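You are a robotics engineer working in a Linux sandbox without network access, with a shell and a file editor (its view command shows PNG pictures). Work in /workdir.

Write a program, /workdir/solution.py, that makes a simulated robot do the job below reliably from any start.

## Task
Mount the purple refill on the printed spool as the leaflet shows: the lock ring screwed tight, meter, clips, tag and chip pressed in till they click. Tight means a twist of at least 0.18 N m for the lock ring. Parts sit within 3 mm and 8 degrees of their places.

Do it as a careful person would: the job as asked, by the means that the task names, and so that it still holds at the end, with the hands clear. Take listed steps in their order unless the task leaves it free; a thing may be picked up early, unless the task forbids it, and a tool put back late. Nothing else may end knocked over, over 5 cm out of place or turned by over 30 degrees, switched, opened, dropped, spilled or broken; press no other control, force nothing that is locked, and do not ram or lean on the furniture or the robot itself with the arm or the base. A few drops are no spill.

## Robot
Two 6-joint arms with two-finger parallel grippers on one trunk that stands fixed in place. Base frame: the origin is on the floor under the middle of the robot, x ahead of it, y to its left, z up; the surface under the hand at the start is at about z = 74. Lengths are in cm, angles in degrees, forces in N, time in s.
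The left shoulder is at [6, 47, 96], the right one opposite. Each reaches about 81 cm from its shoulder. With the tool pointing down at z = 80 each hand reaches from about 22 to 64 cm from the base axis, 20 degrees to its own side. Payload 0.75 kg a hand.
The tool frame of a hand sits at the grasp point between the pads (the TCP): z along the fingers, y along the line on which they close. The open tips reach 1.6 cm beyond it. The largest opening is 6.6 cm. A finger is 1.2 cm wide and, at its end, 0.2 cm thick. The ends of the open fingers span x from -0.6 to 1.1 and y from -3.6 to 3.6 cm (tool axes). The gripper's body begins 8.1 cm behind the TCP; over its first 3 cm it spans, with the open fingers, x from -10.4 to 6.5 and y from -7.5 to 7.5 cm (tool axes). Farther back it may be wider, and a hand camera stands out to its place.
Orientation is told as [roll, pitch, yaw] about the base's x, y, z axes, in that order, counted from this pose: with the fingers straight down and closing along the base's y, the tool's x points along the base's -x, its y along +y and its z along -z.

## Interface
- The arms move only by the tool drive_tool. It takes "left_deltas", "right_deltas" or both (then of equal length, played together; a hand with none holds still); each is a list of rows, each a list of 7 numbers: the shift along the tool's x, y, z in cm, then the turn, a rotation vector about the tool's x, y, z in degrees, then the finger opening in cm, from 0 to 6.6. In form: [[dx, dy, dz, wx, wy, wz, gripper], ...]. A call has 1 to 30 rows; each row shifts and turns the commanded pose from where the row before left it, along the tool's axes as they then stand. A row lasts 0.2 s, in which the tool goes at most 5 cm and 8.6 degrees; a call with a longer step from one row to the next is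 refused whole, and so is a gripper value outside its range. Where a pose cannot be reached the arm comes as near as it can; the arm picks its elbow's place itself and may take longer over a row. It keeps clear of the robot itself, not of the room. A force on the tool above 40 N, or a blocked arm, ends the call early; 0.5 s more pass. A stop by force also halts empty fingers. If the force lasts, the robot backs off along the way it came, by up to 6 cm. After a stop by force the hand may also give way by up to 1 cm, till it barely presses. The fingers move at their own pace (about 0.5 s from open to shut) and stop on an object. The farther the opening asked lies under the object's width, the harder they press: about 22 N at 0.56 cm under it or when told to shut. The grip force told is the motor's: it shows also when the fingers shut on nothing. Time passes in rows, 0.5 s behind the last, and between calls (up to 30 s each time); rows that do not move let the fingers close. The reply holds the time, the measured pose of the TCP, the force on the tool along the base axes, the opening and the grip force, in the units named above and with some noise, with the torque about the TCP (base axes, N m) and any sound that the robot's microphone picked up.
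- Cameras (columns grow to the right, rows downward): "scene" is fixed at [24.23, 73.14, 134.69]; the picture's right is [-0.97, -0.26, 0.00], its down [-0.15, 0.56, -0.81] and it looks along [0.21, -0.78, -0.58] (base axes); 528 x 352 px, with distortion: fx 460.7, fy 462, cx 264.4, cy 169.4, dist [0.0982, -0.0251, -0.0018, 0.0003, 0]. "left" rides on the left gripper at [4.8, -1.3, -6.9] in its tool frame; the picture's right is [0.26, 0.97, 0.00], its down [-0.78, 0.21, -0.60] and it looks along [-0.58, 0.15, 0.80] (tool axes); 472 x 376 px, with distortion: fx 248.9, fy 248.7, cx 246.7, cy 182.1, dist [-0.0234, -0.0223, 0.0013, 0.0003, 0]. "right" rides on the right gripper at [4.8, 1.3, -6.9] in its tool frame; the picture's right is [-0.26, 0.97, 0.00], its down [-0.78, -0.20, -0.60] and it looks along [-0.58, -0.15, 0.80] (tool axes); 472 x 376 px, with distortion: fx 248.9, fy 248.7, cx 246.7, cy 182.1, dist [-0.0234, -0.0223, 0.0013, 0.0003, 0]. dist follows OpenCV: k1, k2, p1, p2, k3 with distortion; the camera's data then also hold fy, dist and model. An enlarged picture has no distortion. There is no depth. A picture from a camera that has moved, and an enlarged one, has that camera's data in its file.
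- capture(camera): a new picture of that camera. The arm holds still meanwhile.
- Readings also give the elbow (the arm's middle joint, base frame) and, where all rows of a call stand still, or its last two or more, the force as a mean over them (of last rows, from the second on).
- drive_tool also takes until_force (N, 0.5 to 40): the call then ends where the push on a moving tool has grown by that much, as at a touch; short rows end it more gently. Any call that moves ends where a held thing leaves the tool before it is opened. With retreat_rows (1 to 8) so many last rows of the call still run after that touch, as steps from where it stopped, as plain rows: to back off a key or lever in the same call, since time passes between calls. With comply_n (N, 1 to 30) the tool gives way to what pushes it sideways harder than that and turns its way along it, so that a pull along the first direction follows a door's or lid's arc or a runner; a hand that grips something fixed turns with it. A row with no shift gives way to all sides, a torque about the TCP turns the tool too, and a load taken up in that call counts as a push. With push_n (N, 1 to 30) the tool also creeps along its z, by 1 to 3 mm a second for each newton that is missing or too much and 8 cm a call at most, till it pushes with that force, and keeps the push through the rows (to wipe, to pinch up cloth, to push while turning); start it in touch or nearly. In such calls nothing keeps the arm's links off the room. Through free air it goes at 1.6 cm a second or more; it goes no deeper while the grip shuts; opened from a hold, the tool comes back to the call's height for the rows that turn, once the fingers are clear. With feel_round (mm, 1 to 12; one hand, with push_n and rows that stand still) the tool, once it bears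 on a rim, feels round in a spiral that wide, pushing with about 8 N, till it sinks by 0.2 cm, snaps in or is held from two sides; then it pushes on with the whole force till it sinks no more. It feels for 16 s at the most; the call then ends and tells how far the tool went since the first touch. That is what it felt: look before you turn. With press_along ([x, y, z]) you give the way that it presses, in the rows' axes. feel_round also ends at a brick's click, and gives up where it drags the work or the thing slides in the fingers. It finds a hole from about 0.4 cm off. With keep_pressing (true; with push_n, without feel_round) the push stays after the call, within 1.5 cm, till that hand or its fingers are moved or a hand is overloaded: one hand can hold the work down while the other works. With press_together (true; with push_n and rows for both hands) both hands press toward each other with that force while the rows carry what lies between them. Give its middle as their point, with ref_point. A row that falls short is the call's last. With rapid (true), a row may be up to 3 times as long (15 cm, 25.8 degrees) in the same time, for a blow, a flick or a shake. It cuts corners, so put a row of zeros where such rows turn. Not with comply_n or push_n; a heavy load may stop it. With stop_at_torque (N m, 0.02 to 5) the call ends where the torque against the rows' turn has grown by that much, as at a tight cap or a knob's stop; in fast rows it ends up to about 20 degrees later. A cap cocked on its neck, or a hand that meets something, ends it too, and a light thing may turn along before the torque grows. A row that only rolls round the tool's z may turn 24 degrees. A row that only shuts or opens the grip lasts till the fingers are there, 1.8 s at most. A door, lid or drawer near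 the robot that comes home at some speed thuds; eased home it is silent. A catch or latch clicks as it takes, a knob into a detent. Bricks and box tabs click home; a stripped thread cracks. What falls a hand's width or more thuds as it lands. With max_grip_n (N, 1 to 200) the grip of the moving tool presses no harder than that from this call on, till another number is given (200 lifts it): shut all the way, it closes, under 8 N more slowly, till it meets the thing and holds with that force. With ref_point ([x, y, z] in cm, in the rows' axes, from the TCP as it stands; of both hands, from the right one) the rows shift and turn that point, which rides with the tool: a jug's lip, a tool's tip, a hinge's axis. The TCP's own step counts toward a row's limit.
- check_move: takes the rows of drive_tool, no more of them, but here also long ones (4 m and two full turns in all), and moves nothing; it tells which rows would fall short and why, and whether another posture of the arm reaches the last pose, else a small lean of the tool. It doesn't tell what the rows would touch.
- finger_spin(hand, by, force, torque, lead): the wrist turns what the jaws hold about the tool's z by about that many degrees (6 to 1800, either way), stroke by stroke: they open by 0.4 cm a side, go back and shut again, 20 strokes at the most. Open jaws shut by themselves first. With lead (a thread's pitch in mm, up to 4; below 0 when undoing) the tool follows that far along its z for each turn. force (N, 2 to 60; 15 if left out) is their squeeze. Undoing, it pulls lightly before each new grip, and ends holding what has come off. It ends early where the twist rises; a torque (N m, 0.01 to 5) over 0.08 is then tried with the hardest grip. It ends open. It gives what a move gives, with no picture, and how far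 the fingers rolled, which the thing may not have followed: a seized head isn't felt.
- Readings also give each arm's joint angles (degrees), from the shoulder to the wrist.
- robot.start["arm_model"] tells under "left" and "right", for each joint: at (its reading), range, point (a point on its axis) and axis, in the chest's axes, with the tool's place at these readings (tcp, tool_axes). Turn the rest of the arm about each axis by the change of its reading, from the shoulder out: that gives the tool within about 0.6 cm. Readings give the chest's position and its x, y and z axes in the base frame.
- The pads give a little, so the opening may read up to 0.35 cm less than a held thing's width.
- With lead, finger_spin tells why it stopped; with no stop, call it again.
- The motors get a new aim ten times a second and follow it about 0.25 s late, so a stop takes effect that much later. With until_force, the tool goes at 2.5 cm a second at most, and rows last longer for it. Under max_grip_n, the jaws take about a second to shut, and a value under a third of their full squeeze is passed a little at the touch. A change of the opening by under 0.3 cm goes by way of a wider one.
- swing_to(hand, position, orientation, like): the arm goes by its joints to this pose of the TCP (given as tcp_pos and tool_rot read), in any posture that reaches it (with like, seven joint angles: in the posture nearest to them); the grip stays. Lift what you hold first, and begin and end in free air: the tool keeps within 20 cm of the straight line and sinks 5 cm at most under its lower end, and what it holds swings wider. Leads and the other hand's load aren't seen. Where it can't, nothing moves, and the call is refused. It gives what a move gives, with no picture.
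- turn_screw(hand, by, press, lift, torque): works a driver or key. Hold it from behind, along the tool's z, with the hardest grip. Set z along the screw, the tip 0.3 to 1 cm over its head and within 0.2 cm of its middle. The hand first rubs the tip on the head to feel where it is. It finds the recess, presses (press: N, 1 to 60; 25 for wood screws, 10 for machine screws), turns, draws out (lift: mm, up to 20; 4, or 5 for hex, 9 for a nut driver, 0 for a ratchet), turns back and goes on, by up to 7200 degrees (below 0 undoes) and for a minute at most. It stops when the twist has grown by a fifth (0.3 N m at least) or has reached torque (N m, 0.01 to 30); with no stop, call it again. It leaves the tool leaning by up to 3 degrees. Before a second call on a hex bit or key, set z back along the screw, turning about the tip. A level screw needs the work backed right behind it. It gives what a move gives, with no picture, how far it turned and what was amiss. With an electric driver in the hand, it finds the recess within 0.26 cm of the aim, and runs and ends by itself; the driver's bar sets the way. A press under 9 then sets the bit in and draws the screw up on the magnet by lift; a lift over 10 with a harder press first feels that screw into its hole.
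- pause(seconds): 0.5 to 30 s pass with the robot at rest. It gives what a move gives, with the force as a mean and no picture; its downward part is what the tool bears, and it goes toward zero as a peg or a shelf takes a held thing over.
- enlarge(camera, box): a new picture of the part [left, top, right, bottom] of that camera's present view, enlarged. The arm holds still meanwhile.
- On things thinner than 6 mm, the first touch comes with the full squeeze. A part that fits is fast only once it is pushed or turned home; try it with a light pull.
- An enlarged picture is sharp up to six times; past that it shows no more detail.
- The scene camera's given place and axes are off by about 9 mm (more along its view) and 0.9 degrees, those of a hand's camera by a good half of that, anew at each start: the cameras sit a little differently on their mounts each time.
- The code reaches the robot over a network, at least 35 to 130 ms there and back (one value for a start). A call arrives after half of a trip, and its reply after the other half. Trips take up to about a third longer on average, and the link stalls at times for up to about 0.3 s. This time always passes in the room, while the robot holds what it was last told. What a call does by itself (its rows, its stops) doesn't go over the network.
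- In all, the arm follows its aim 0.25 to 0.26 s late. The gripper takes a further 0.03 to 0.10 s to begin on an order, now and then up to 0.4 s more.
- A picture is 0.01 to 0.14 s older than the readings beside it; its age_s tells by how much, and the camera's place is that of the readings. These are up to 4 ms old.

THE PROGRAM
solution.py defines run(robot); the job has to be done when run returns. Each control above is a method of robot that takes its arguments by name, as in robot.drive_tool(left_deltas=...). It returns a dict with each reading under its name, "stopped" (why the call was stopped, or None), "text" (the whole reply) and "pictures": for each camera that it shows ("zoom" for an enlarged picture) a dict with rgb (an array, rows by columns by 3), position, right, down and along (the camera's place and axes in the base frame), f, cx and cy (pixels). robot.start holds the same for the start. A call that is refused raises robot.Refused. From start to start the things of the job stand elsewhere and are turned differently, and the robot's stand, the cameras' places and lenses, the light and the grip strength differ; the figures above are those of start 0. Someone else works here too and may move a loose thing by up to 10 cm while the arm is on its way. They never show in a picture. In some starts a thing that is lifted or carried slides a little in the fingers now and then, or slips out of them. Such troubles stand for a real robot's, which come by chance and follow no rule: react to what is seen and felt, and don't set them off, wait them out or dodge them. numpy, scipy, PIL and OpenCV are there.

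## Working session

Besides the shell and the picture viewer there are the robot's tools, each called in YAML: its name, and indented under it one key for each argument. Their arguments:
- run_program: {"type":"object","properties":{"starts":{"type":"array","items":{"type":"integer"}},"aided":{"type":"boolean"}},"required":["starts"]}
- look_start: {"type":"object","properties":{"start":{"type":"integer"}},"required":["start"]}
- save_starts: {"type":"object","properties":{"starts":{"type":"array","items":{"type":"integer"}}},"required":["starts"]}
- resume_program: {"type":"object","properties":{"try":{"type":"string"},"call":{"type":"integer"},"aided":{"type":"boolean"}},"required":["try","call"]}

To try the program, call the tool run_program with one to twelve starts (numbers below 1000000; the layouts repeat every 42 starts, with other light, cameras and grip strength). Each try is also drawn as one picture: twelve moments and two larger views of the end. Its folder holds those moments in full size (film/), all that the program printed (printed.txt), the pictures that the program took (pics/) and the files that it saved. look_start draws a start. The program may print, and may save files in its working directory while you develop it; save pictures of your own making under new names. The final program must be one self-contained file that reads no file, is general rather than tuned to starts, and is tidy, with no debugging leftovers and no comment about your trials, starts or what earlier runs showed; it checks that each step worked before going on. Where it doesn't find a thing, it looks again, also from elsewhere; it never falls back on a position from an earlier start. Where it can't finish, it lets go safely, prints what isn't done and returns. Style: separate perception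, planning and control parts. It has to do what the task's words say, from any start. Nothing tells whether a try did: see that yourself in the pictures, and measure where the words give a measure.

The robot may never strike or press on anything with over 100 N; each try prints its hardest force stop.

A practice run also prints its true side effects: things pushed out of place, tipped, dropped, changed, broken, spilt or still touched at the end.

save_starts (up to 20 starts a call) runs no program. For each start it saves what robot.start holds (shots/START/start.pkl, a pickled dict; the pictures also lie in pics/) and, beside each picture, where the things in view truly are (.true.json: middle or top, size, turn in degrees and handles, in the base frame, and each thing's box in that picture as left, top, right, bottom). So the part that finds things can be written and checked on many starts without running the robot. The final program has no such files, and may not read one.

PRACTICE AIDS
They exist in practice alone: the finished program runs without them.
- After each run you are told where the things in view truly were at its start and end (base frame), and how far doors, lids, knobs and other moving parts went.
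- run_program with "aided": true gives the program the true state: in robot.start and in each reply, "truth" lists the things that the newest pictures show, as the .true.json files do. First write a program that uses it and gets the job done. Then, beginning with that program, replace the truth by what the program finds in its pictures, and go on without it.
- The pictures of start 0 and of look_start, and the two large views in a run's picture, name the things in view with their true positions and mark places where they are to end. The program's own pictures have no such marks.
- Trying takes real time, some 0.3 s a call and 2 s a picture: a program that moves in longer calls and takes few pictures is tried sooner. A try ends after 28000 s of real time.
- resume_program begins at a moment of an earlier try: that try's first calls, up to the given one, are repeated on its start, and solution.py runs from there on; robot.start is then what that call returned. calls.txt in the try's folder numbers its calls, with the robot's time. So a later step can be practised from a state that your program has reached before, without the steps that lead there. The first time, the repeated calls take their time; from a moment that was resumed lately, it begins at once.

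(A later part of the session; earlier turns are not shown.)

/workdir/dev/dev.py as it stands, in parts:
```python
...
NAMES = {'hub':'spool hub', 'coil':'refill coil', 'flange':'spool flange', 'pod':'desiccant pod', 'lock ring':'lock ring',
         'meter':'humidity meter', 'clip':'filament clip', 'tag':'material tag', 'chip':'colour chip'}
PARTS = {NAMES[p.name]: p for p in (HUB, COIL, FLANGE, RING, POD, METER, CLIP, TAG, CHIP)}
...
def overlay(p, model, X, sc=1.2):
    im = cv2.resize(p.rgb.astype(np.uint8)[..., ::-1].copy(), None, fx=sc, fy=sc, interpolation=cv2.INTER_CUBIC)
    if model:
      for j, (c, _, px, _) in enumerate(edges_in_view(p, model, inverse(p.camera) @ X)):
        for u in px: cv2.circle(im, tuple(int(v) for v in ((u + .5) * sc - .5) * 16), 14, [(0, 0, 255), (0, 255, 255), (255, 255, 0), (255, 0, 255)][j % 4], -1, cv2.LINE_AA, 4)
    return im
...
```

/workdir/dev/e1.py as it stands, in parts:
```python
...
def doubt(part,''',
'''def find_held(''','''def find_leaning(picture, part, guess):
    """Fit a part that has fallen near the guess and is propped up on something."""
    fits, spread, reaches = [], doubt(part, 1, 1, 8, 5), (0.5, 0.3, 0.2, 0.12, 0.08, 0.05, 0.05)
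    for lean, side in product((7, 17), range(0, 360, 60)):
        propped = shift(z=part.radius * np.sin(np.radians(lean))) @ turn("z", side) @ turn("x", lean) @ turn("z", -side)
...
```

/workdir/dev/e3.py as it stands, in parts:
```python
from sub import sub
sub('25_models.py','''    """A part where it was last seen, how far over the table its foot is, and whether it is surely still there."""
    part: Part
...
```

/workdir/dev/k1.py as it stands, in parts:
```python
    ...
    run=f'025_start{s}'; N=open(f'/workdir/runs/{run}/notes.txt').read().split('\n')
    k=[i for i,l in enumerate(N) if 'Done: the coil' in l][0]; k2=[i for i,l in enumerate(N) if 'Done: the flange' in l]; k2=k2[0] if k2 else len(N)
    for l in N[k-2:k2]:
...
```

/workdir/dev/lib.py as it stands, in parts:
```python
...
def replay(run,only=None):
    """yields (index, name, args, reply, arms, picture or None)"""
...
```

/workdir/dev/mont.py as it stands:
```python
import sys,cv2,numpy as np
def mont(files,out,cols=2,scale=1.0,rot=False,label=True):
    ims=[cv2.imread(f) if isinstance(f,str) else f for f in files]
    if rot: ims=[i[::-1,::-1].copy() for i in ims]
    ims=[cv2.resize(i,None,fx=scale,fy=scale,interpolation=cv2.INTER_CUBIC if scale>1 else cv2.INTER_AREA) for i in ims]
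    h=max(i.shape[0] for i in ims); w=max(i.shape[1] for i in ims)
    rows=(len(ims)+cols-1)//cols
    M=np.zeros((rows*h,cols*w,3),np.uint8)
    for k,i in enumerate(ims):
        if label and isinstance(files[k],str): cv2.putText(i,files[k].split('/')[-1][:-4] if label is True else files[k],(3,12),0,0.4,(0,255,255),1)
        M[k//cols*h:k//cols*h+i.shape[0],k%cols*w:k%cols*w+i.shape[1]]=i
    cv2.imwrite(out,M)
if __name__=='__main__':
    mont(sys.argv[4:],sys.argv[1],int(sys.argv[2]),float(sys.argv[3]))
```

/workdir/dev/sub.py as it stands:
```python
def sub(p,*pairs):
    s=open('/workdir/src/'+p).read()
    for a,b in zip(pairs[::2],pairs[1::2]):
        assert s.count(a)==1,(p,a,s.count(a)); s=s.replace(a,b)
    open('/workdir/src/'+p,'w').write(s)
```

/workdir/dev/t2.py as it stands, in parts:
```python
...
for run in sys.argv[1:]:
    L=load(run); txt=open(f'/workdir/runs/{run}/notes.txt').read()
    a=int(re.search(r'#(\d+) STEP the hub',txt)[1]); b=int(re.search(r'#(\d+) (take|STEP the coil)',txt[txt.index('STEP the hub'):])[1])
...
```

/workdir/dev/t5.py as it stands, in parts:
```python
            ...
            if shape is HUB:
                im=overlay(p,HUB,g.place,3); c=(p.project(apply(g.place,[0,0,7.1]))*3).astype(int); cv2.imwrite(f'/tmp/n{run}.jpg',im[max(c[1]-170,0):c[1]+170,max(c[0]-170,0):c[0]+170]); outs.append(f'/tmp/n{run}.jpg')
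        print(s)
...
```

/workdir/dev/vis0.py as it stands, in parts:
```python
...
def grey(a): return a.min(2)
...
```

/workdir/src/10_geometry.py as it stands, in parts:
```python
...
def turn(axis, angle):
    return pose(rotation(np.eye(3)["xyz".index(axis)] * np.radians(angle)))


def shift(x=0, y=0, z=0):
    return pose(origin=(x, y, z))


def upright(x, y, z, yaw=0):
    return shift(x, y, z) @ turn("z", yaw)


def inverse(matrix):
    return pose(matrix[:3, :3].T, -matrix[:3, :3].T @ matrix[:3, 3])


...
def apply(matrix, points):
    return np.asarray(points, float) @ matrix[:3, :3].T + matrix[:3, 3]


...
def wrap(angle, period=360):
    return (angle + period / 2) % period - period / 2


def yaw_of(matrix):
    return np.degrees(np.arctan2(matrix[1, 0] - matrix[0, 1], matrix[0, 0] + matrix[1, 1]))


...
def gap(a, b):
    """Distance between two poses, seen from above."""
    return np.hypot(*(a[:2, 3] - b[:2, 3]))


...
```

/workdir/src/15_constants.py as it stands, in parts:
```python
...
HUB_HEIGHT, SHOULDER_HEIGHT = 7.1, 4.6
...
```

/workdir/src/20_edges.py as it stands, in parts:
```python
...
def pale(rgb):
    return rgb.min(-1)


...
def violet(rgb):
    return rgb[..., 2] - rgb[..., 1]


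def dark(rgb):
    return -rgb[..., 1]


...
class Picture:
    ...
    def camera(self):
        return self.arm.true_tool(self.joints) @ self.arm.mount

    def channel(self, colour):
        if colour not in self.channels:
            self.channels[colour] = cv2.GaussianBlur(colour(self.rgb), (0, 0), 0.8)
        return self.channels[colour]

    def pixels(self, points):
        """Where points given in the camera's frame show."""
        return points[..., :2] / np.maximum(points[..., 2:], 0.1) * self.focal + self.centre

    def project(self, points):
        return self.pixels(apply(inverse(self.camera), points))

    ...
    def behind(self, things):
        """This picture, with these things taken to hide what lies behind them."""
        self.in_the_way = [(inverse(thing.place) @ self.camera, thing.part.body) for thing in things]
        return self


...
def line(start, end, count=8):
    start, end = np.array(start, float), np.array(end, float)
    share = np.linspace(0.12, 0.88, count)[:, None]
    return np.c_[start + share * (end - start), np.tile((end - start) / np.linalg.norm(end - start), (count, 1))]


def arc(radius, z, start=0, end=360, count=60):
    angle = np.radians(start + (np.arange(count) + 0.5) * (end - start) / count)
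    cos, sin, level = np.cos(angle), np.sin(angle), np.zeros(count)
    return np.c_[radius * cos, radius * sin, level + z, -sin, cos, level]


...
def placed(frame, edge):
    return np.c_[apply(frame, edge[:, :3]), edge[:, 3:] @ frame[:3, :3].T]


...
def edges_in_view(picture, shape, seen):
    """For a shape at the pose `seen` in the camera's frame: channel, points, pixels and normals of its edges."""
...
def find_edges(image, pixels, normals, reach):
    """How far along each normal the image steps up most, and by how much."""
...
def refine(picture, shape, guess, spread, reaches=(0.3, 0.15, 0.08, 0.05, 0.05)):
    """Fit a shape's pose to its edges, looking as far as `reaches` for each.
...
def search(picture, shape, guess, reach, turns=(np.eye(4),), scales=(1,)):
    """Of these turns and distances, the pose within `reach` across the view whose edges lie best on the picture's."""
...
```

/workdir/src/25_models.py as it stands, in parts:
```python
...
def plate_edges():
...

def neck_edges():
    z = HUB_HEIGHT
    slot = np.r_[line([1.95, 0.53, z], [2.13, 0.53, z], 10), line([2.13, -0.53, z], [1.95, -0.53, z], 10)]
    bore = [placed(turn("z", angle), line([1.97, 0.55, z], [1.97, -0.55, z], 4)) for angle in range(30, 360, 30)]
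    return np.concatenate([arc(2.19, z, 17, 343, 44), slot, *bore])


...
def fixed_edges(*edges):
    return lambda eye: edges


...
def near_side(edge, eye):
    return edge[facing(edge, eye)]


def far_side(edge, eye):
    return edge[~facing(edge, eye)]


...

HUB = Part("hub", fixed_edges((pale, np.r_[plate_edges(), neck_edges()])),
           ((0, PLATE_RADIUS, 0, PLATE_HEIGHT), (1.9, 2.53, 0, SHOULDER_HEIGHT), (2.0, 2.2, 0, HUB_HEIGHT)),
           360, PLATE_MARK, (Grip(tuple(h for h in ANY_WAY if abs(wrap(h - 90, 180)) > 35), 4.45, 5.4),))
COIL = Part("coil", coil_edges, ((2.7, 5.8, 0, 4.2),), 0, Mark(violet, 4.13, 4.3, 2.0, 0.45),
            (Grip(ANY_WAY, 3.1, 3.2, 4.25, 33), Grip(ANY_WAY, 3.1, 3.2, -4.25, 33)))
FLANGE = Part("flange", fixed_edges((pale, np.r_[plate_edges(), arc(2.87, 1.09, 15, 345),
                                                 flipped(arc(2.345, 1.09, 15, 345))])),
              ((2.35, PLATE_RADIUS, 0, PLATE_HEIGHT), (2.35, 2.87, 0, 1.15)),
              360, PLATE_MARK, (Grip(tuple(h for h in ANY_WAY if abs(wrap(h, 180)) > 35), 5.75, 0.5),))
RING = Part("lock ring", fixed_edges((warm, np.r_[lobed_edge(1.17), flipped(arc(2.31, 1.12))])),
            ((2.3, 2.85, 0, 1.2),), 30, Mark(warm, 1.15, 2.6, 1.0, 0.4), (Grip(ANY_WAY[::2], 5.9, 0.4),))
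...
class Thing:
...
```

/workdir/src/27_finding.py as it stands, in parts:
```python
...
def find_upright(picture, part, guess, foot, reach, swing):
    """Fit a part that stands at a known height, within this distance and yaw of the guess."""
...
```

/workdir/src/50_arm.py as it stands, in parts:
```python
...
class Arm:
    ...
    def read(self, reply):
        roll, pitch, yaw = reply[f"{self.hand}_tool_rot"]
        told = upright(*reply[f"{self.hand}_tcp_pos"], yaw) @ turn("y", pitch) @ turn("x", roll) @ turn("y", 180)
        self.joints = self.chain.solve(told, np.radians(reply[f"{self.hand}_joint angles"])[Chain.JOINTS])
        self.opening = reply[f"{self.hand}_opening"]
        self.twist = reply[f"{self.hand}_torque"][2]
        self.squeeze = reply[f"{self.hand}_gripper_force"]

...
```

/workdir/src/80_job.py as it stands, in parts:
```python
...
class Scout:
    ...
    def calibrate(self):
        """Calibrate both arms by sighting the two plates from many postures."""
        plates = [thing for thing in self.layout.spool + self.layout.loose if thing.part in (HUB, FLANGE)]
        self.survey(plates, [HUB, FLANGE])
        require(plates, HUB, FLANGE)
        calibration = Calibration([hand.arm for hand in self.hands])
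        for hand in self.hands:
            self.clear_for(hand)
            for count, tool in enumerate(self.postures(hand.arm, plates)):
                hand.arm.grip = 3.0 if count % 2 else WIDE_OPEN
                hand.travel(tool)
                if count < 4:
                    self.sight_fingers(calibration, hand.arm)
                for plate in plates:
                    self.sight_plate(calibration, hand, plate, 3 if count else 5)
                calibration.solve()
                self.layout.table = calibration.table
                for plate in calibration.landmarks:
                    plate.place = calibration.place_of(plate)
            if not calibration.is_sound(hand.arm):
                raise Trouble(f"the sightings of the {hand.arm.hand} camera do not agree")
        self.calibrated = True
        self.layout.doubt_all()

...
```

View /tmp/m.png

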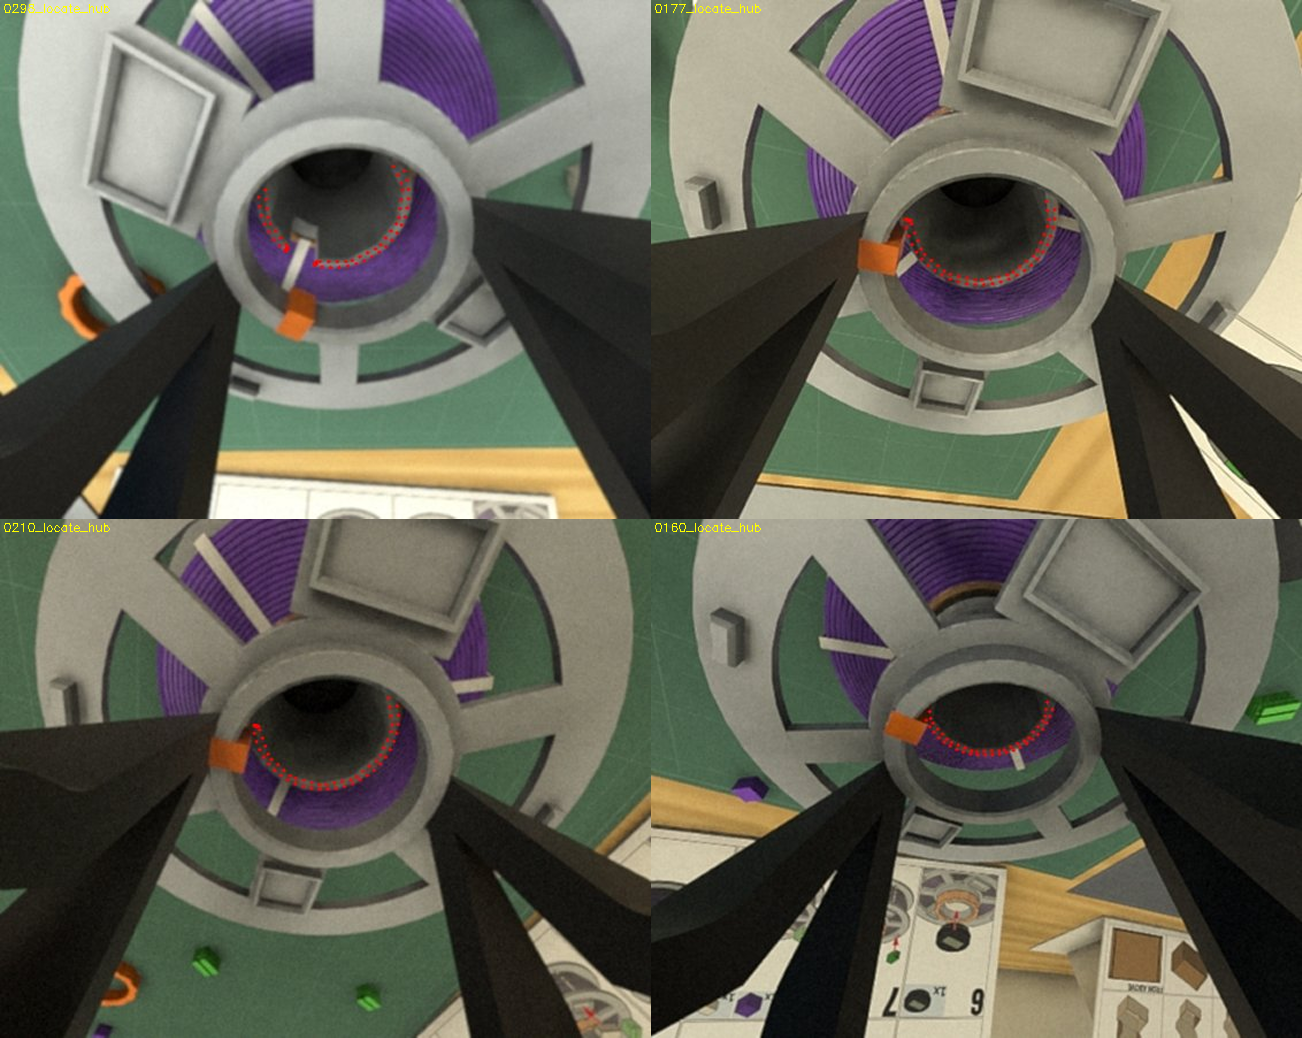

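```bash
cd /workdir/dev && cat > t7.py <<'E'
from lib import *
import re
N=neck_edges(); outer,rest=N[:44],N[44:]
V={'pale':HUB,'outer any':replace(HUB,edges=fixed_edges((pale,np.r_[plate_edges(),rest]),(any_colour,outer))),
   'outer any x2':replace(HUB,edges=fixed_edges((pale,np.r_[plate_edges(),rest]),(any_colour,arc(2.19,7.1,17,343,88)))),
   'all any':replace(HUB,edges=fixed_edges((pale,plate_edges()),(any_colour,N)))}
res={k:[] for k in V}
for f in sorted(glob.glob('/workdir/runs/029*/notes.txt')):
    run=f.split('/')[-2]; txt=open(f).read(); items={}
    for m in re.finditer(r'check_hold flange s\S+ c\S+ \((\S+) (\S+) (\S+) y(\S+) .*\n#(\d+) +(locate|follow) hub s\S+ c\S+ \((\S+) (\S+) (\S+) y(\S+)',txt):
        items[int(m[5])]=(upright(*map(float,m.group(1,2,3,4))),upright(*map(float,m.group(7,8,9,10))),m[6])
    for i,n,k,r,arms,p in replay(run,set(items)):
        F,H,who=items[i]; p.behind([Thing(FLANGE,F),Thing(COIL,H@shift(z=.35))])
        for name,shape in V.items():
            fit=find_upright(p,shape,H,H[2,3],0.8,0)
            g=[]
            for a in range(0,360,90):
                G=shift(*apply(turn('z',a),[2.5,0,0]))@H; p.behind([Thing(FLANGE,F),Thing(COIL,G@shift(z=.35))]); g.append(find_upright(p,shape,G,H[2,3],0.8,0).support)
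            p.behind([Thing(FLANGE,F),Thing(COIL,H@shift(z=.35))])
            res[name].append((who=='locate',fit.support,gap(fit.place,H),max(g)))
for k,v in res.items():
    v=np.array(v); a=v[v[:,0]==1]; b=v[v[:,0]==0]
    print(k,'\n  locate',np.sort(a[:,1]),'\n  moved',np.sort(a[:,2])[-5:],'false',np.sort(a[:,3])[-6:],'\n  follow',np.sort(b[:,1]),'moved',np.sort(b[:,2])[-4:])
E
python t7.py
```

```text
pale 
  locate [0.32 0.38 0.39 0.41 0.44 0.5  0.53 0.57 0.58 0.64 0.68 0.68 0.78 0.79] 
  moved [0.04 0.04 0.05 0.09 0.12] false [0.24 0.24 0.3  0.34 0.38 0.61] 
  follow [0.22 0.3  0.43 0.43 0.44 0.46 0.56 0.61 0.63 0.65 0.66] moved [0.09 0.13 0.13 0.98]
outer any 
  locate [0.19 0.27 0.38 0.41 0.44 0.45 0.5  0.53 0.58 0.59 0.62 0.64 0.64 0.67] 
  moved [0.15 0.17 0.18 0.23 0.25] false [0.23 0.24 0.25 0.27 0.32 0.45] 
  follow [0.15 0.31 0.31 0.34 0.43 0.44 0.44 0.46 0.63 0.7  0.7 ] moved [0.16 0.18 0.26 0.95]
outer any x2 
  locate [0.19 0.28 0.35 0.38 0.42 0.42 0.44 0.44 0.5  0.51 0.52 0.6  0.64 0.66] 
  moved [0.15 0.21 0.29 0.36 0.76] false [0.29 0.29 0.29 0.3  0.33 0.46] 
  follow [0.22 0.32 0.41 0.42 0.44 0.47 0.49 0.58 0.63 0.71 0.71] moved [0.24 0.34 0.34 0.94]
all any 
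  locate [0.2  0.24 0.24 0.28 0.3  0.39 0.39 0.47 0.47 0.49 0.55 0.56 0.58 0.68] 
  moved [0.22 0.23 0.25 0.69 0.89] false [0.32 0.33 0.35 0.44 0.53 0.55] 
  follow [0.27 0.33 0.34 0.39 0.46 0.47 0.48 0.49 0.51 0.53 0.65] moved [0.3  0.32 0.47 0.75]
```

```bash
cd /workdir/dev && cat > t8.py <<'E'
from lib import *
import re
outs=[]
for run,i in (('029_start12',298),('029_start17',177),('029_start20',210),('029_start2',156),('029_start19',195),('029_start6',189)):
    txt=open(f'/workdir/runs/{run}/notes.txt').read()
    m=re.search(r'check_hold flange s\S+ c\S+ \((\S+) (\S+) (\S+) y(\S+) .*\n#(%d) +(locate|follow) hub s\S+ c\S+ \((\S+) (\S+) (\S+) y(\S+)'%i,txt)
    F,H=upright(*map(float,m.group(1,2,3,4))),upright(*map(float,m.group(7,8,9,10)))
    for i,n,k,r,arms,p in replay(run,{i}):
        p.behind([Thing(FLANGE,F),Thing(COIL,H@shift(z=.35))]); H=refine(p,HUB,H,doubt(HUB,.5,.2,.5,.5)).place
        p.rgb=np.clip(p.rgb*1.6,0,255); im=overlay(p,HUB,H,4); c=(p.project(apply(H,[0,0,7.1]))*4).astype(int)
        cv2.imwrite(f'/tmp/n{run}.jpg',im[max(c[1]-60,0):c[1]+260,max(c[0]-260,0):c[0]+260]); outs.append(f'/tmp/n{run}.jpg'); print(p.focal/np.linalg.norm(p.camera[:3,3]-apply(H,[0,0,7.1])))
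os.system('python mont.py /tmp/m.png 3 0.9 '+' '.join(outs[:8]))
E
python t8.py
```

```text
24.05350289871535
24.074839380838245
23.013747896319163
22.040880292572048
22.194107352091073
17.719292921766304
```

View /tmp/m.png

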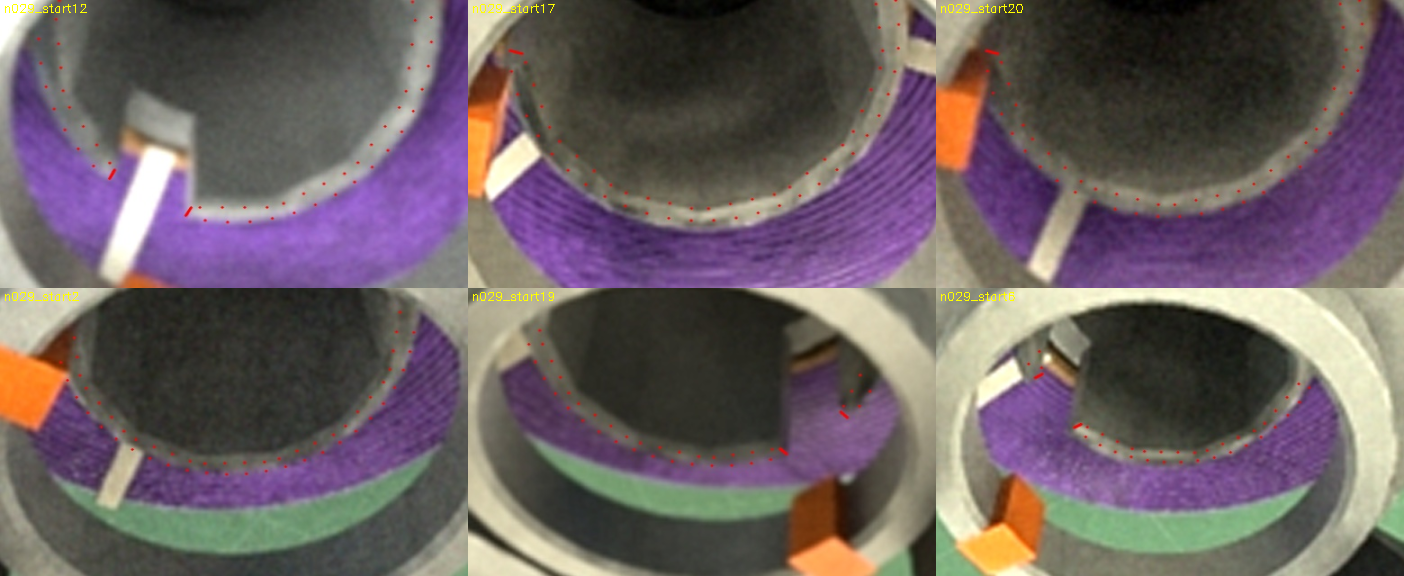

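```bash
cd /workdir/dev && python - <<'E'
s=open('t7.py').read()
a=s.index("V={"); b=s.index("res={")
s=s[:a]+'''def grey(rgb): return pale(rgb)-np.maximum(violet(rgb),0)
def grey2(rgb): return pale(rgb)-2*np.maximum(violet(rgb),0)
V={'neck grey':replace(HUB,edges=fixed_edges((pale,plate_edges()),(grey,N))),
   'all grey':replace(HUB,edges=fixed_edges((grey,np.r_[plate_edges(),N]))),
   'grey x2':replace(HUB,edges=fixed_edges((pale,plate_edges()),(grey,np.r_[rest,arc(2.19,7.1,17,343,88)]))),
   'grey2':replace(HUB,edges=fixed_edges((pale,plate_edges()),(grey2,N)))}
'''+s[b:]
open('t7.py','w').write(s)
E
python t7.py
```

```text
neck grey 
  locate [0.34 0.35 0.35 0.39 0.46 0.47 0.58 0.58 0.61 0.62 0.62 0.65 0.66 0.77] 
  moved [0.06 0.11 0.11 0.13 0.15] false [0.23 0.23 0.24 0.29 0.42 0.61] 
  follow [0.34 0.34 0.35 0.46 0.47 0.53 0.54 0.55 0.57 0.66 0.69] moved [0.05 0.07 0.14 0.15]
all grey 
  locate [0.34 0.35 0.35 0.39 0.46 0.47 0.58 0.58 0.61 0.62 0.62 0.65 0.66 0.77] 
  moved [0.06 0.11 0.11 0.13 0.15] false [0.21 0.23 0.24 0.29 0.42 0.61] 
  follow [0.34 0.34 0.35 0.46 0.47 0.53 0.54 0.55 0.57 0.66 0.69] moved [0.05 0.07 0.14 0.15]
grey x2 
  locate [0.32 0.44 0.45 0.49 0.51 0.56 0.6  0.62 0.66 0.66 0.67 0.69 0.7  0.75] 
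  moved [0.08 0.09 0.1  0.11 0.11] false [0.22 0.23 0.24 0.25 0.33 0.61] 
  follow [0.37 0.44 0.49 0.5  0.56 0.56 0.57 0.59 0.61 0.7  0.73] moved [0.07 0.08 0.12 0.12]
grey2 
  locate [0.28 0.31 0.32 0.34 0.46 0.5  0.5  0.55 0.56 0.57 0.6  0.63 0.65 0.65] 
  moved [0.09 0.09 0.1  0.11 0.15] false [0.22 0.25 0.26 0.27 0.42 0.46] 
  follow [0.33 0.41 0.42 0.42 0.47 0.5  0.5  0.61 0.63 0.64 0.64] moved [0.11 0.11 0.13 0.14]
```

```bash
cd /workdir/dev && cat > t8.py <<'E'
from lib import *
import re
np.set_printoptions(precision=1,linewidth=200)
def grey(rgb): return pale(rgb)-np.maximum(violet(rgb),0)
N=neck_edges(); S=replace(HUB,edges=fixed_edges((grey,N[:44]),(grey,N[44:64]),(grey,N[64:]),(pale,plate_edges())))
for run,i in (('029_start12',298),('029_start17',177),('029_start20',210),('029_start2',156)):
    txt=open(f'/workdir/runs/{run}/notes.txt').read()
    m=re.search(r'check_hold flange s\S+ c\S+ \((\S+) (\S+) (\S+) y(\S+) .*\n#(%d) +(locate|follow) hub s\S+ c\S+ \((\S+) (\S+) (\S+) y(\S+)'%i,txt)
    F,H=upright(*map(float,m.group(1,2,3,4))),upright(*map(float,m.group(7,8,9,10)))
    for i,n,k,r,arms,p in replay(run,{i}):
        p.behind([Thing(FLANGE,F),Thing(COIL,H@shift(z=.35))]); f=refine(p,S,H,doubt(HUB,.5,.2,.5,.5)); print(run,f.support)
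        for c,pts,px,nn in edges_in_view(p,S,inverse(p.camera)@f.place):
            a,b=find_edges(p.channel(c),px,nn,2); a2,b2=find_edges(p.channel(c),px,nn,5); print('  ',' '.join('%.1f/%.0f'%x for x in zip(a2,b2)))
E
python t8.py
```

```text
029_start12 0.35135135135135137
   0.1/35 0.0/35 -0.0/35 -0.1/34 -0.1/32 0.0/29 0.1/32 -0.3/30 -0.7/28 -0.7/29 -0.9/32 -1.6/32 -1.7/29 -2.1/29 -2.6/28 -3.2/27 -4.8/0 0.2/5 4.2/0 -2.2/0 -1.8/0 -1.2/0 -0.9/21 -0.3/20 -0.4/23
   -2.1/19 -2.2/18 -1.7/17 -1.7/17 -1.7/17 -1.2/16 -1.2/15 -1.2/14 -1.6/14 -1.4/13 0.0/15 -0.0/16 -0.3/17 -0.3/18 -0.0/20 -0.1/21 -0.0/21 0.1/21 0.2/22 -0.0/22
   -0.7/12 -0.2/14 -0.5/13 -0.7/10 -2.7/13 -2.6/14 -2.7/14 -1.8/0 -0.1/9 -1.9/10 -2.1/10 -2.8/0 0.8/0 0.2/8 -1.2/0 -0.0/8 1.2/0 -2.6/5 -2.2/0 -2.2/5 2.6/19 -2.6/9 -2.8/0 -5.8/0 4.8/0 -1.2/12 -1.2/6 -2.6/9 -2.7/7
029_start17 0.265625
   -1.4/10 -4.2/0 -2.4/16 2.2/5 -3.2/11 -2.6/27 -2.7/23 -2.7/29 -2.8/0 -2.7/26 -2.6/32 -2.7/25 -2.7/24 -2.7/32 -2.8/0 -2.7/29 -2.5/32 -2.9/31 -2.6/24 -2.6/27 -2.7/27 -2.5/26 -2.7/31 -2.6/22 -2.4/3 -2.7/23 -2.0/6
   -2.9/2 -2.7/2 -2.6/2 -2.7/2 -2.4/2 -2.4/2 -2.2/2 -1.9/2 -1.8/0 0.2/2
   5.2/22 4.9/11 4.8/0 1.2/4 -0.2/6 -0.5/5 -0.2/6 4.7/11 0.2/14 0.2/9 0.2/9 0.2/8 0.2/16 0.3/16 0.2/17 0.2/17 -0.3/13 -0.1/13 -0.1/14 -0.1/13 -1.0/7 1.4/9 1.7/9 -0.9/9 0.3/11 0.1/10 -0.2/7
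029_start20 0.34375
   0.5/6 1.2/0 -4.6/12 -4.2/0 -3.8/0 -3.5/22 -3.4/19 -4.1/-1 -2.8/0 -2.6/26 -2.0/24 -2.0/20 -1.6/22 -1.5/24 -1.1/23 -1.1/22 -0.6/24 -0.3/19 -0.1/17 -0.1/18 -0.1/19 -0.0/20 -0.1/21 -0.0/20 -0.7/18 -2.2/0
   1.9/2 1.9/2 1.8/1 1.8/0 -5.2/2 -5.2/2 -5.2/2 -5.2/1 -5.2/1 -5.2/0
   1.8/0 0.2/3 0.2/3 -0.6/2 0.3/5 0.3/6 3.2/0 1.2/5 -0.7/9 -0.2/8 -0.2/9 -0.4/8 -2.0/10 -1.2/9 -1.4/9 -1.4/9 -2.5/8 -2.5/10 -2.6/11 -2.2/0 -1.4/4 -1.2/0 -1.4/8 -2.2/0 -2.7/6 -2.2/0 -2.6/5
029_start2 0.5098039215686274
   2.2/9 -0.9/8 -0.6/22 -0.5/20 0.1/18 -0.2/15 -5.2/0 0.2/0 0.1/16 0.0/15 0.3/12 -0.0/15 -0.1/17 -0.1/18 0.3/12 0.2/0 -0.1/14 0.1/18 -0.0/25 0.1/23 -0.1/23 0.0/23 -0.4/24 -0.4/23 -0.7/20
   -3.2/8 -3.2/0 4.8/0 0.5/8 -2.2/0 -1.6/5 1.6/6 -2.1/7 -2.2/6 -2.0/8 2.2/0 -2.2/0 -2.1/8 -1.9/7 -2.0/7 -2.2/8 -1.8/0 -1.7/6 -2.0/9 -0.0/10 0.2/0 0.3/8 -0.2/0 -3.8/0 -0.0/6 -0.1/10
```

```bash
cd /workdir/dev && cat > t8.py <<'E'
from lib import *
import re
np.set_printoptions(precision=2,linewidth=200)
def grey(rgb): return pale(rgb)-np.maximum(violet(rgb),0)
N=neck_edges(); S=replace(HUB,edges=fixed_edges((grey,N[44:]),(pale,plate_edges())))
R=[];I=[]
for f in sorted(glob.glob('/workdir/runs/02[589]*/notes.txt')):
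    run=f.split('/')[-2]; txt=open(f).read(); items={}
    for m in re.finditer(r'#(\d+) +locate hub s\S+ c0.4\d \((\S+) (\S+) (\S+) y(\S+) .*T\[\S+ \S+ \S+ y(\S+)',txt):
        if 'Done: the coil' in txt[:m.start()+700]: items[int(m[1])]=upright(*map(float,m.group(2,3,4)),float(m[5])-float(m[6]))
    for i,n,k,r,arms,p in replay(run,set(items)):
        H=items[i]; p.behind([Thing(COIL,H@shift(z=.35))]); f=refine(p,S,H,doubt(HUB,.5,.2,.5,.5))
        f=refine(p,replace(HUB,edges=fixed_edges((grey,N[44:]))),f.place,doubt(HUB,.2,.01,.01,.5))
        seen=inverse(p.camera)@f.place; eye=inverse(seen)[:3,3]
        for rad,out,sg in ((2.22,R,1),(1.98,I,-1)):
            E=arc(rad,7.1,count=72); px=p.pixels(apply(seen,E[:,:3])); q=p.pixels(apply(seen,E[:,:3]*[1.01,1.01,1]))-px
            al=p.pixels(apply(seen,E[:,:3]+.01*E[:,3:]))-px; nn=sg*np.c_[al[:,1],-al[:,0]]/np.linalg.norm(al,axis=1)[:,None]
            a,b=find_edges(p.channel(grey),px,nn,3.5); r_=rad+a/(q*nn).sum(1)*.01*rad
            far=(E[:,:2]@eye[:2])/rad/np.hypot(*eye[:2])
            out+=[(j*5+2.5,r_[j],far[j]) for j in range(72) if b[j]>6]
R=np.array(R);I=np.array(I)
for a in range(15,345,15):
    print(a,*['| %s n%d'%(np.percentile(R[k,1],[25,50,75]) if k.any() else '',k.sum()) for k in [(abs(R[:,0]-a-7.5)<7.5)&(R[:,2]>lo)&(R[:,2]<hi) for lo,hi in ((-1,-.5),(-.5,.3))]])
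print([(a,np.median(I[(I[:,0]%30==a),1]).round(2).item()) for a in np.arange(2.5,30,5).tolist()])
E
python t8.py
```

```text
15 | [2.19 2.2  2.21] n43 | [2.14 2.15 2.23] n3
30 | [2.19 2.2  2.21] n44 | [2.21 2.22 2.23] n4
45 | [2.19 2.2  2.22] n44 | [2.23 2.24 2.34] n9
60 | [2.18 2.2  2.22] n41 | [2.24 2.3  2.32] n23
75 | [2.19 2.2  2.23] n37 | [2.18 2.24 2.29] n29
90 | [2.2  2.21 2.24] n39 | [2.25 2.27 2.27] n30
105 | [2.22 2.22 2.23] n41 | [2.23 2.25 2.28] n30
120 | [2.21 2.22 2.22] n35 | [2.25 2.27 2.31] n40
135 | [2.19 2.2  2.2 ] n35 | [2.22 2.27 2.3 ] n43
150 | [2.19 2.19 2.2 ] n37 | [2.26 2.28 2.3 ] n34
165 | [2.18 2.19 2.2 ] n46 | [2.24 2.25 2.28] n23
180 | [2.19 2.2  2.21] n58 | [2.19 2.22 2.25] n6
195 | [2.19 2.2  2.21] n54 | [2.21 2.21 2.21] n1
210 | [2.19 2.2  2.21] n58 | [2.27 2.28 2.29] n2
225 | [2.19 2.2  2.21] n44 | [2.24 2.25 2.26] n18
240 | [2.19 2.19 2.21] n31 | [2.25 2.28 2.3 ] n18
255 | [2.19 2.21 2.24] n26 | [2.25 2.28 2.3 ] n30
270 | [2.21 2.22 2.23] n25 | [2.25 2.29 2.32] n20
285 | [2.21 2.22 2.24] n22 | [2.19 2.24 2.26] n18
300 | [2.19 2.19 2.21] n9 | [2.25 2.27 2.29] n44
315 | [2.19 2.2  2.22] n12 | [2.18 2.24 2.29] n40
330 | [2.19 2.19 2.21] n11 | [2.2  2.24 2.3 ] n43
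[(2.5, 1.97), (7.5, 1.98), (12.5, 2.0), (17.5, 2.0), (22.5, 1.98), (27.5, 1.97)]
```

```bash
cd /workdir/dev && python - <<'E'
s=open('t7.py').read()
a=s.index("V={"); b=s.index("res={")
s=s[:a]+'''def mk(r,dz,n,inner):
    P=plate_edges(); C=arc(r,7.1-dz,17,343,n)
    return replace(HUB,edges=lambda eye:[(pale,P),(grey,np.r_[far_side(C,eye),near_side(outer,eye),inner])])
V={'2.28 .12':mk(2.28,.12,88,rest),'2.28 .06':mk(2.28,.06,88,rest),'2.3 .08':mk(2.3,.08,88,rest),'2.28 .12 half':mk(2.28,.12,88,rest[::2]),'2.28 .12 none':mk(2.28,.12,88,rest[:20:2])}
'''+s[b:]
open('t7.py','w').write(s)
E
python t7.py
```

```text
2.28 .12 
  locate [0.5  0.51 0.53 0.53 0.54 0.59 0.62 0.63 0.63 0.66 0.67 0.67 0.68 0.75] 
  moved [0.06 0.07 0.09 0.1  0.11] false [0.23 0.24 0.26 0.27 0.29 0.55] 
  follow [0.47 0.47 0.47 0.49 0.51 0.53 0.54 0.55 0.58 0.6  0.64] moved [0.05 0.06 0.07 0.08]
2.28 .06 
  locate [0.49 0.51 0.53 0.55 0.58 0.62 0.63 0.64 0.66 0.66 0.68 0.69 0.74 0.78] 
  moved [0.08 0.08 0.09 0.11 0.13] false [0.24 0.26 0.26 0.31 0.37 0.42] 
  follow [0.44 0.45 0.51 0.51 0.54 0.54 0.57 0.61 0.71 0.73 0.73] moved [0.06 0.11 0.13 0.16]
2.3 .08 
  locate [0.51 0.51 0.53 0.56 0.58 0.59 0.59 0.61 0.65 0.66 0.69 0.76 0.79 0.79] 
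  moved [0.07 0.09 0.1  0.1  0.13] false [0.22 0.22 0.24 0.29 0.3  0.57] 
  follow [0.43 0.44 0.44 0.49 0.49 0.53 0.61 0.69 0.74 0.74 0.81] moved [0.08 0.12 0.14 0.15]
2.28 .12 half 
  locate [0.55 0.56 0.58 0.59 0.65 0.66 0.66 0.68 0.69 0.69 0.69 0.71 0.75 0.83] 
  moved [0.08 0.09 0.1  0.11 0.12] false [0.2  0.2  0.24 0.25 0.29 0.38] 
  follow [0.51 0.52 0.56 0.56 0.56 0.57 0.59 0.6  0.61 0.69 0.74] moved [0.05 0.07 0.1  0.17]
2.28 .12 none 
  locate [0.6  0.64 0.67 0.69 0.71 0.74 0.79 0.79 0.8  0.81 0.84 0.86 0.86 0.93] 
  moved [0.09 0.1  0.1  0.11 0.13] false [0.24 0.25 0.31 0.32 0.35 0.44] 
  follow [0.61 0.61 0.64 0.65 0.69 0.7  0.72 0.72 0.77 0.8  0.84] moved [0.07 0.08 0.08 0.11]
```

```bash
cd /workdir/dev && python - <<'E'
from sub import sub
sub('20_edges.py','''def dark(rgb):''','''def grey(rgb):
    return pale(rgb) - np.maximum(violet(rgb), 0)


def dark(rgb):''')
sub('25_models.py','''def neck_edges():
    z = HUB_HEIGHT
    slot = np.r_[line([1.95, 0.53, z], [2.13, 0.53, z], 10), line([2.13, -0.53, z], [1.95, -0.53, z], 10)]
    bore = [placed(turn("z", angle), line([1.97, 0.55, z], [1.97, -0.55, z], 4)) for angle in range(30, 360, 30)]
    return np.concatenate([arc(2.19, z, 17, 343, 44), slot, *bore])
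''','''def hub_edges():
    """The plate, and the top of the neck; on its far side the thread's crest makes the outline."""
    z, plate = HUB_HEIGHT, plate_edges()
    slot = [line([1.95, 0.53, z], [2.13, 0.53, z], 7), line([2.13, -0.53, z], [1.95, -0.53, z], 7)]
    bore = [placed(turn("z", angle), line([1.97, 0.55, z], [1.97, -0.55, z], 3)) for angle in range(30, 360, 30)]
    rim, crest = arc(2.19, z, 17, 343, 44), arc(2.28, z - 0.12, 17, 343, 80)
    return lambda eye: [(pale, plate), (grey, np.concatenate([near_side(rim, eye), far_side(crest, eye), *slot, *bore]))]
''','''fixed_edges((pale, np.r_[plate_edges(), neck_edges()])),
           ((0, PLATE''','''hub_edges(),
           ((0, PLATE''')
E
cat > t9.py <<'E'
from lib import *
import re,collections
D=collections.defaultdict(list)
for f in sorted(glob.glob('/workdir/runs/029*/notes.txt')):
    run=f.split('/')[-2]; txt=open(f).read(); items={}; last={}; held=None
    for l in txt.split('\n'):
        m=re.match(r'#(\d+) +(\w+) (\w+) (?:ring )?s(\S+) c(\S+) \((\S+) (\S+) (\S+) y(\S+) .*T\[(\S+) (\S+) (\S+) y(\S+)',l)
        if re.search('slide_on True|press_in True|put_down|STEP',l): held=None
        if not m: continue
        X=upright(*map(float,m.group(6,7,8,9))); last[m[3]]=X
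        if m[2]=='check_hold': held=m[3]
        if m[3]=='hub' and m[2]!='check_hold' and (float(m[4])>.5 or m[2] in('follow','locate')) and held!='hub':
            pre=txt[:txt.index(l)+700]; th=[]
            if held: th.append(Thing(PARTS[NAMES[held if held!='lock' else 'lock ring']],last[held]))
            if 'Done: the coil' in pre and held!='coil': th.append(Thing(COIL,X@shift(z=.35)))
            if 'Done: the flange' in pre and held!='flange': th.append(Thing(FLANGE,last['flange']))
            items[int(m[1])]=(m[2],X,float(m[4]),th,np.array(m.group(10,11,12,13),float))
    for i,n,k,r,arms,p in replay(run,set(items)):
        who,X,s,th,T=items[i]; p.behind(th)
        f=refine(p,HUB,X,doubt(HUB,.15,.05,.2,.7) if who=='follow' else doubt(HUB,.5,.2,.5,5 if len(th)<2 else .5) if who!='sight_plate' else doubt(HUB,1,1,5,5))
        D[who,'+'.join(t.part.name for t in th)].append([s,f.support,gap(f.place,X),abs(f.place[2,3]-X[2,3]),abs(T[3]),abs(T[3]+wrap(yaw_of(f.place)-yaw_of(X)))])
for k,v in D.items():
    v=np.array(v); print(k,len(v),'old',np.percentile(v[:,0],[0,10,50]),'new',np.percentile(v[:,1],[0,10,50]),'shift',np.percentile(v[:,2],[50,100]),'dz',np.percentile(v[:,3],[50,100]),'yaw',np.percentile(v[:,4:],90,0))
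E
python t9.py
```

```text
('identify', '') 49 old [0.53 0.57 0.73] new [0.26 0.41 0.63] shift [0.01 0.16] dz [0.01 0.15] yaw [170.   169.99]
('sight_plate', '') 119 old [0.64 0.73 0.82] new [0.64 0.74 0.81] shift [0.01 0.17] dz [0.01 0.18] yaw [3. 3.]
('locate', '') 14 old [0.71 0.72 0.78] new [0.69 0.7  0.77] shift [0.   0.01] dz [0.   0.01] yaw [1.   0.99]
('locate', 'coil') 25 old [0.69 0.72 0.79] new [0.36 0.48 0.7 ] shift [0.01 0.02] dz [0.02 0.05] yaw [1.   1.02]
('follow', 'coil') 12 old [0.24 0.25 0.38] new [0.28 0.28 0.35] shift [0.02 0.08] dz [0.01 0.02] yaw [1. 1.]
('locate', 'flange+coil') 16 old [0.26 0.3  0.58] new [0.51 0.56 0.63] shift [0.02 0.11] dz [0.03 0.11] yaw [1.   1.01]
('follow', 'flange+coil') 11 old [0.21 0.31 0.52] new [0.44 0.45 0.52] shift [0.02 0.08] dz [0.   0.01] yaw [1.   1.06]
('follow', 'coil+flange') 11 old [0.62 0.67 0.76] new [0.43 0.44 0.6 ] shift [0.04 0.05] dz [0.01 0.02] yaw [1.  0.7]
('follow', 'lock ring+coil+flange') 11 old [0.12 0.23 0.34] new [0.06 0.3  0.39] shift [0.05 0.08] dz [0.   0.01] yaw [1. 1.]
('follow', 'pod+coil+flange') 11 old [0.48 0.6  0.63] new [0.32 0.43 0.55] shift [0.02 0.03] dz [0.01 0.02] yaw [1.   0.96]
('locate', 'lock ring') 4 old [0.78 0.79 0.82] new [0.77 0.79 0.84] shift [0.01 0.01] dz [0.01 0.03] yaw [1.   1.05]
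('locate', 'clip') 2 old [0.84 0.84 0.86] new [0.85 0.86 0.88] shift [0. 0.] dz [0.01 0.01] yaw [0.   0.05]
('identify', 'coil+flange') 4 old [0.53 0.54 0.6 ] new [0.06 0.07 0.08] shift [0.09 0.14] dz [0.02 0.11] yaw [126.3  126.32]
('locate', 'tag') 2 old [0.73 0.73 0.75] new [0.74 0.74 0.75] shift [0.01 0.01] dz [0.01 0.01] yaw [0.   0.06]
('identify', 'coil') 1 old [0.59 0.59 0.59] new [0.38 0.38 0.38] shift [0. 0.] dz [0.01 0.01] yaw [7.   4.83]
```

```bash
cd /workdir && for r in runs/029_*; do echo -n "${r#runs/029_}: "; awk '/take /{c=$3} /slide_on|press_in/{printf "%s%s ", substr(c,1,4), ($3=="True"?"":"!")} /turn_ring/{printf "%s", ($3=="True"?"T ":"t")}' $r/notes.txt | cut -c1-220; echo; done | grep -v '^$'; for r in runs/029_*; do awk '/take /{c=$3} c=="lock" && /follow hub|lower/' $r/notes.txt | sed 's/  */ /g' | cut -c1-130 | tr '\n' ' ' | sed 's/(.*) \[/[/; s/T\[[^]]*\]//; s/F\[.*//'; echo; done
```

```text
start11: coil flan lock tttttT pod mete clip clip tag chip 
start12: coil 
start14: coil flan lock ttttT pod mete clip clip tag chip 
start16: coil flan lock tttttT pod mete clip clip tag chip 
start17: coil flan lock ttttT pod mete clip clip tag chip 
start18: coil flan lock ttttT pod mete clip clip tag chip 
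start19: coil flan lock ttttttT pod mete clip clip tag chip 
start2: coil flan lock ttttT pod mete clip clip tag chip 
start20: coil flan lock ttttT pod mete clip clip tag chip 
start4: coil flan lock ttttT pod mete clip clip tag chip 
start6: coil flan lock tttttT pod mete clip clip tag chip 
start8: coil flan lock ttttT pod mete clip clip tag chip 
#213 follow hub s0.34 c0.19 [-0.01 0.02 0. 0. -0. -0.18]  #216 lower 0.70 -> 0.88 [ 0.11 -0.12 -0.24 -0.34 -0.11] 

#240 follow hub s0.57 c0.16 [-0.01 0.11 -0.02 -0.02 0.01 0.13]  #244 lower 0.70 -> 0.91 [ 0.11 -0.13 -0.09 -0.33 -0.16] 
#228 follow hub s0.52 c0.20 [ 0.02 0.03 -0.01 -0. 0.01 0.11]  #231 lower 0.70 -> 0.93 [ 0.07 -0.12 -0.07 0.04 0.48] 
#274 follow hub s0.23 c0.14 [-0.02 0.04 -0.01 -0.01 -0. -0.01]  #278 lower 0.70 -> 0.87 [ 0.09 -0.02 -0.18 -0.19 0.12] 
#253 follow hub s0.54 c0.19 [-0. 0.01 0. -0.01 -0.01 -0. ]  #255 lower 0.70 -> 0.88 [ 0.01 -0.08 -0.03 0.32 -0.18] 
#233 follow hub s0.27 c0.17 [ 0.02 0.02 -0. -0. 0. 0.01]  #235 lower 0.70 -> 0.91 [ 0.08 -0.07 -0.44 -0.18 0.05] 
#200 follow hub s0.12 c0.18 [-0.02 -0.02 0. 0.01 -0. -0.01]  #203 lower 0.70 -> 0.90 [-0.1 -0.02 -0.17 0.17 -0.04] 
#313 follow hub s0.25 c0.13 [-0.03 -0.01 -0. 0. -0.01 -0. ]  #318 lower 0.70 -> 0.88 [-0.03 0.06 0.09 0.17 0.28] 
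#247 follow hub s0.34 c0.17 [-0.01 0.03 -0. -0.01 -0. 0.05]  #252 lower 0.70 -> 0.92 [ 0.04 0.08 0.08 -0.01 -0.12] 
#230 follow hub s0.36 c0.22 [ 0.03 0.02 0. -0. 0.01 -0.01]  #232 lower 0.70 -> 0.90 [ 0.08 -0.1 -0.15 -0.04 -0.08] 
#305 follow hub s0.42 c0.18 [ 0.02 0.07 -0. -0.01 0.01 -0.18]  #310 lower 0.70 -> 0.94 [ 0.12 0.15 0.11 -0.18 -0.01] 
```

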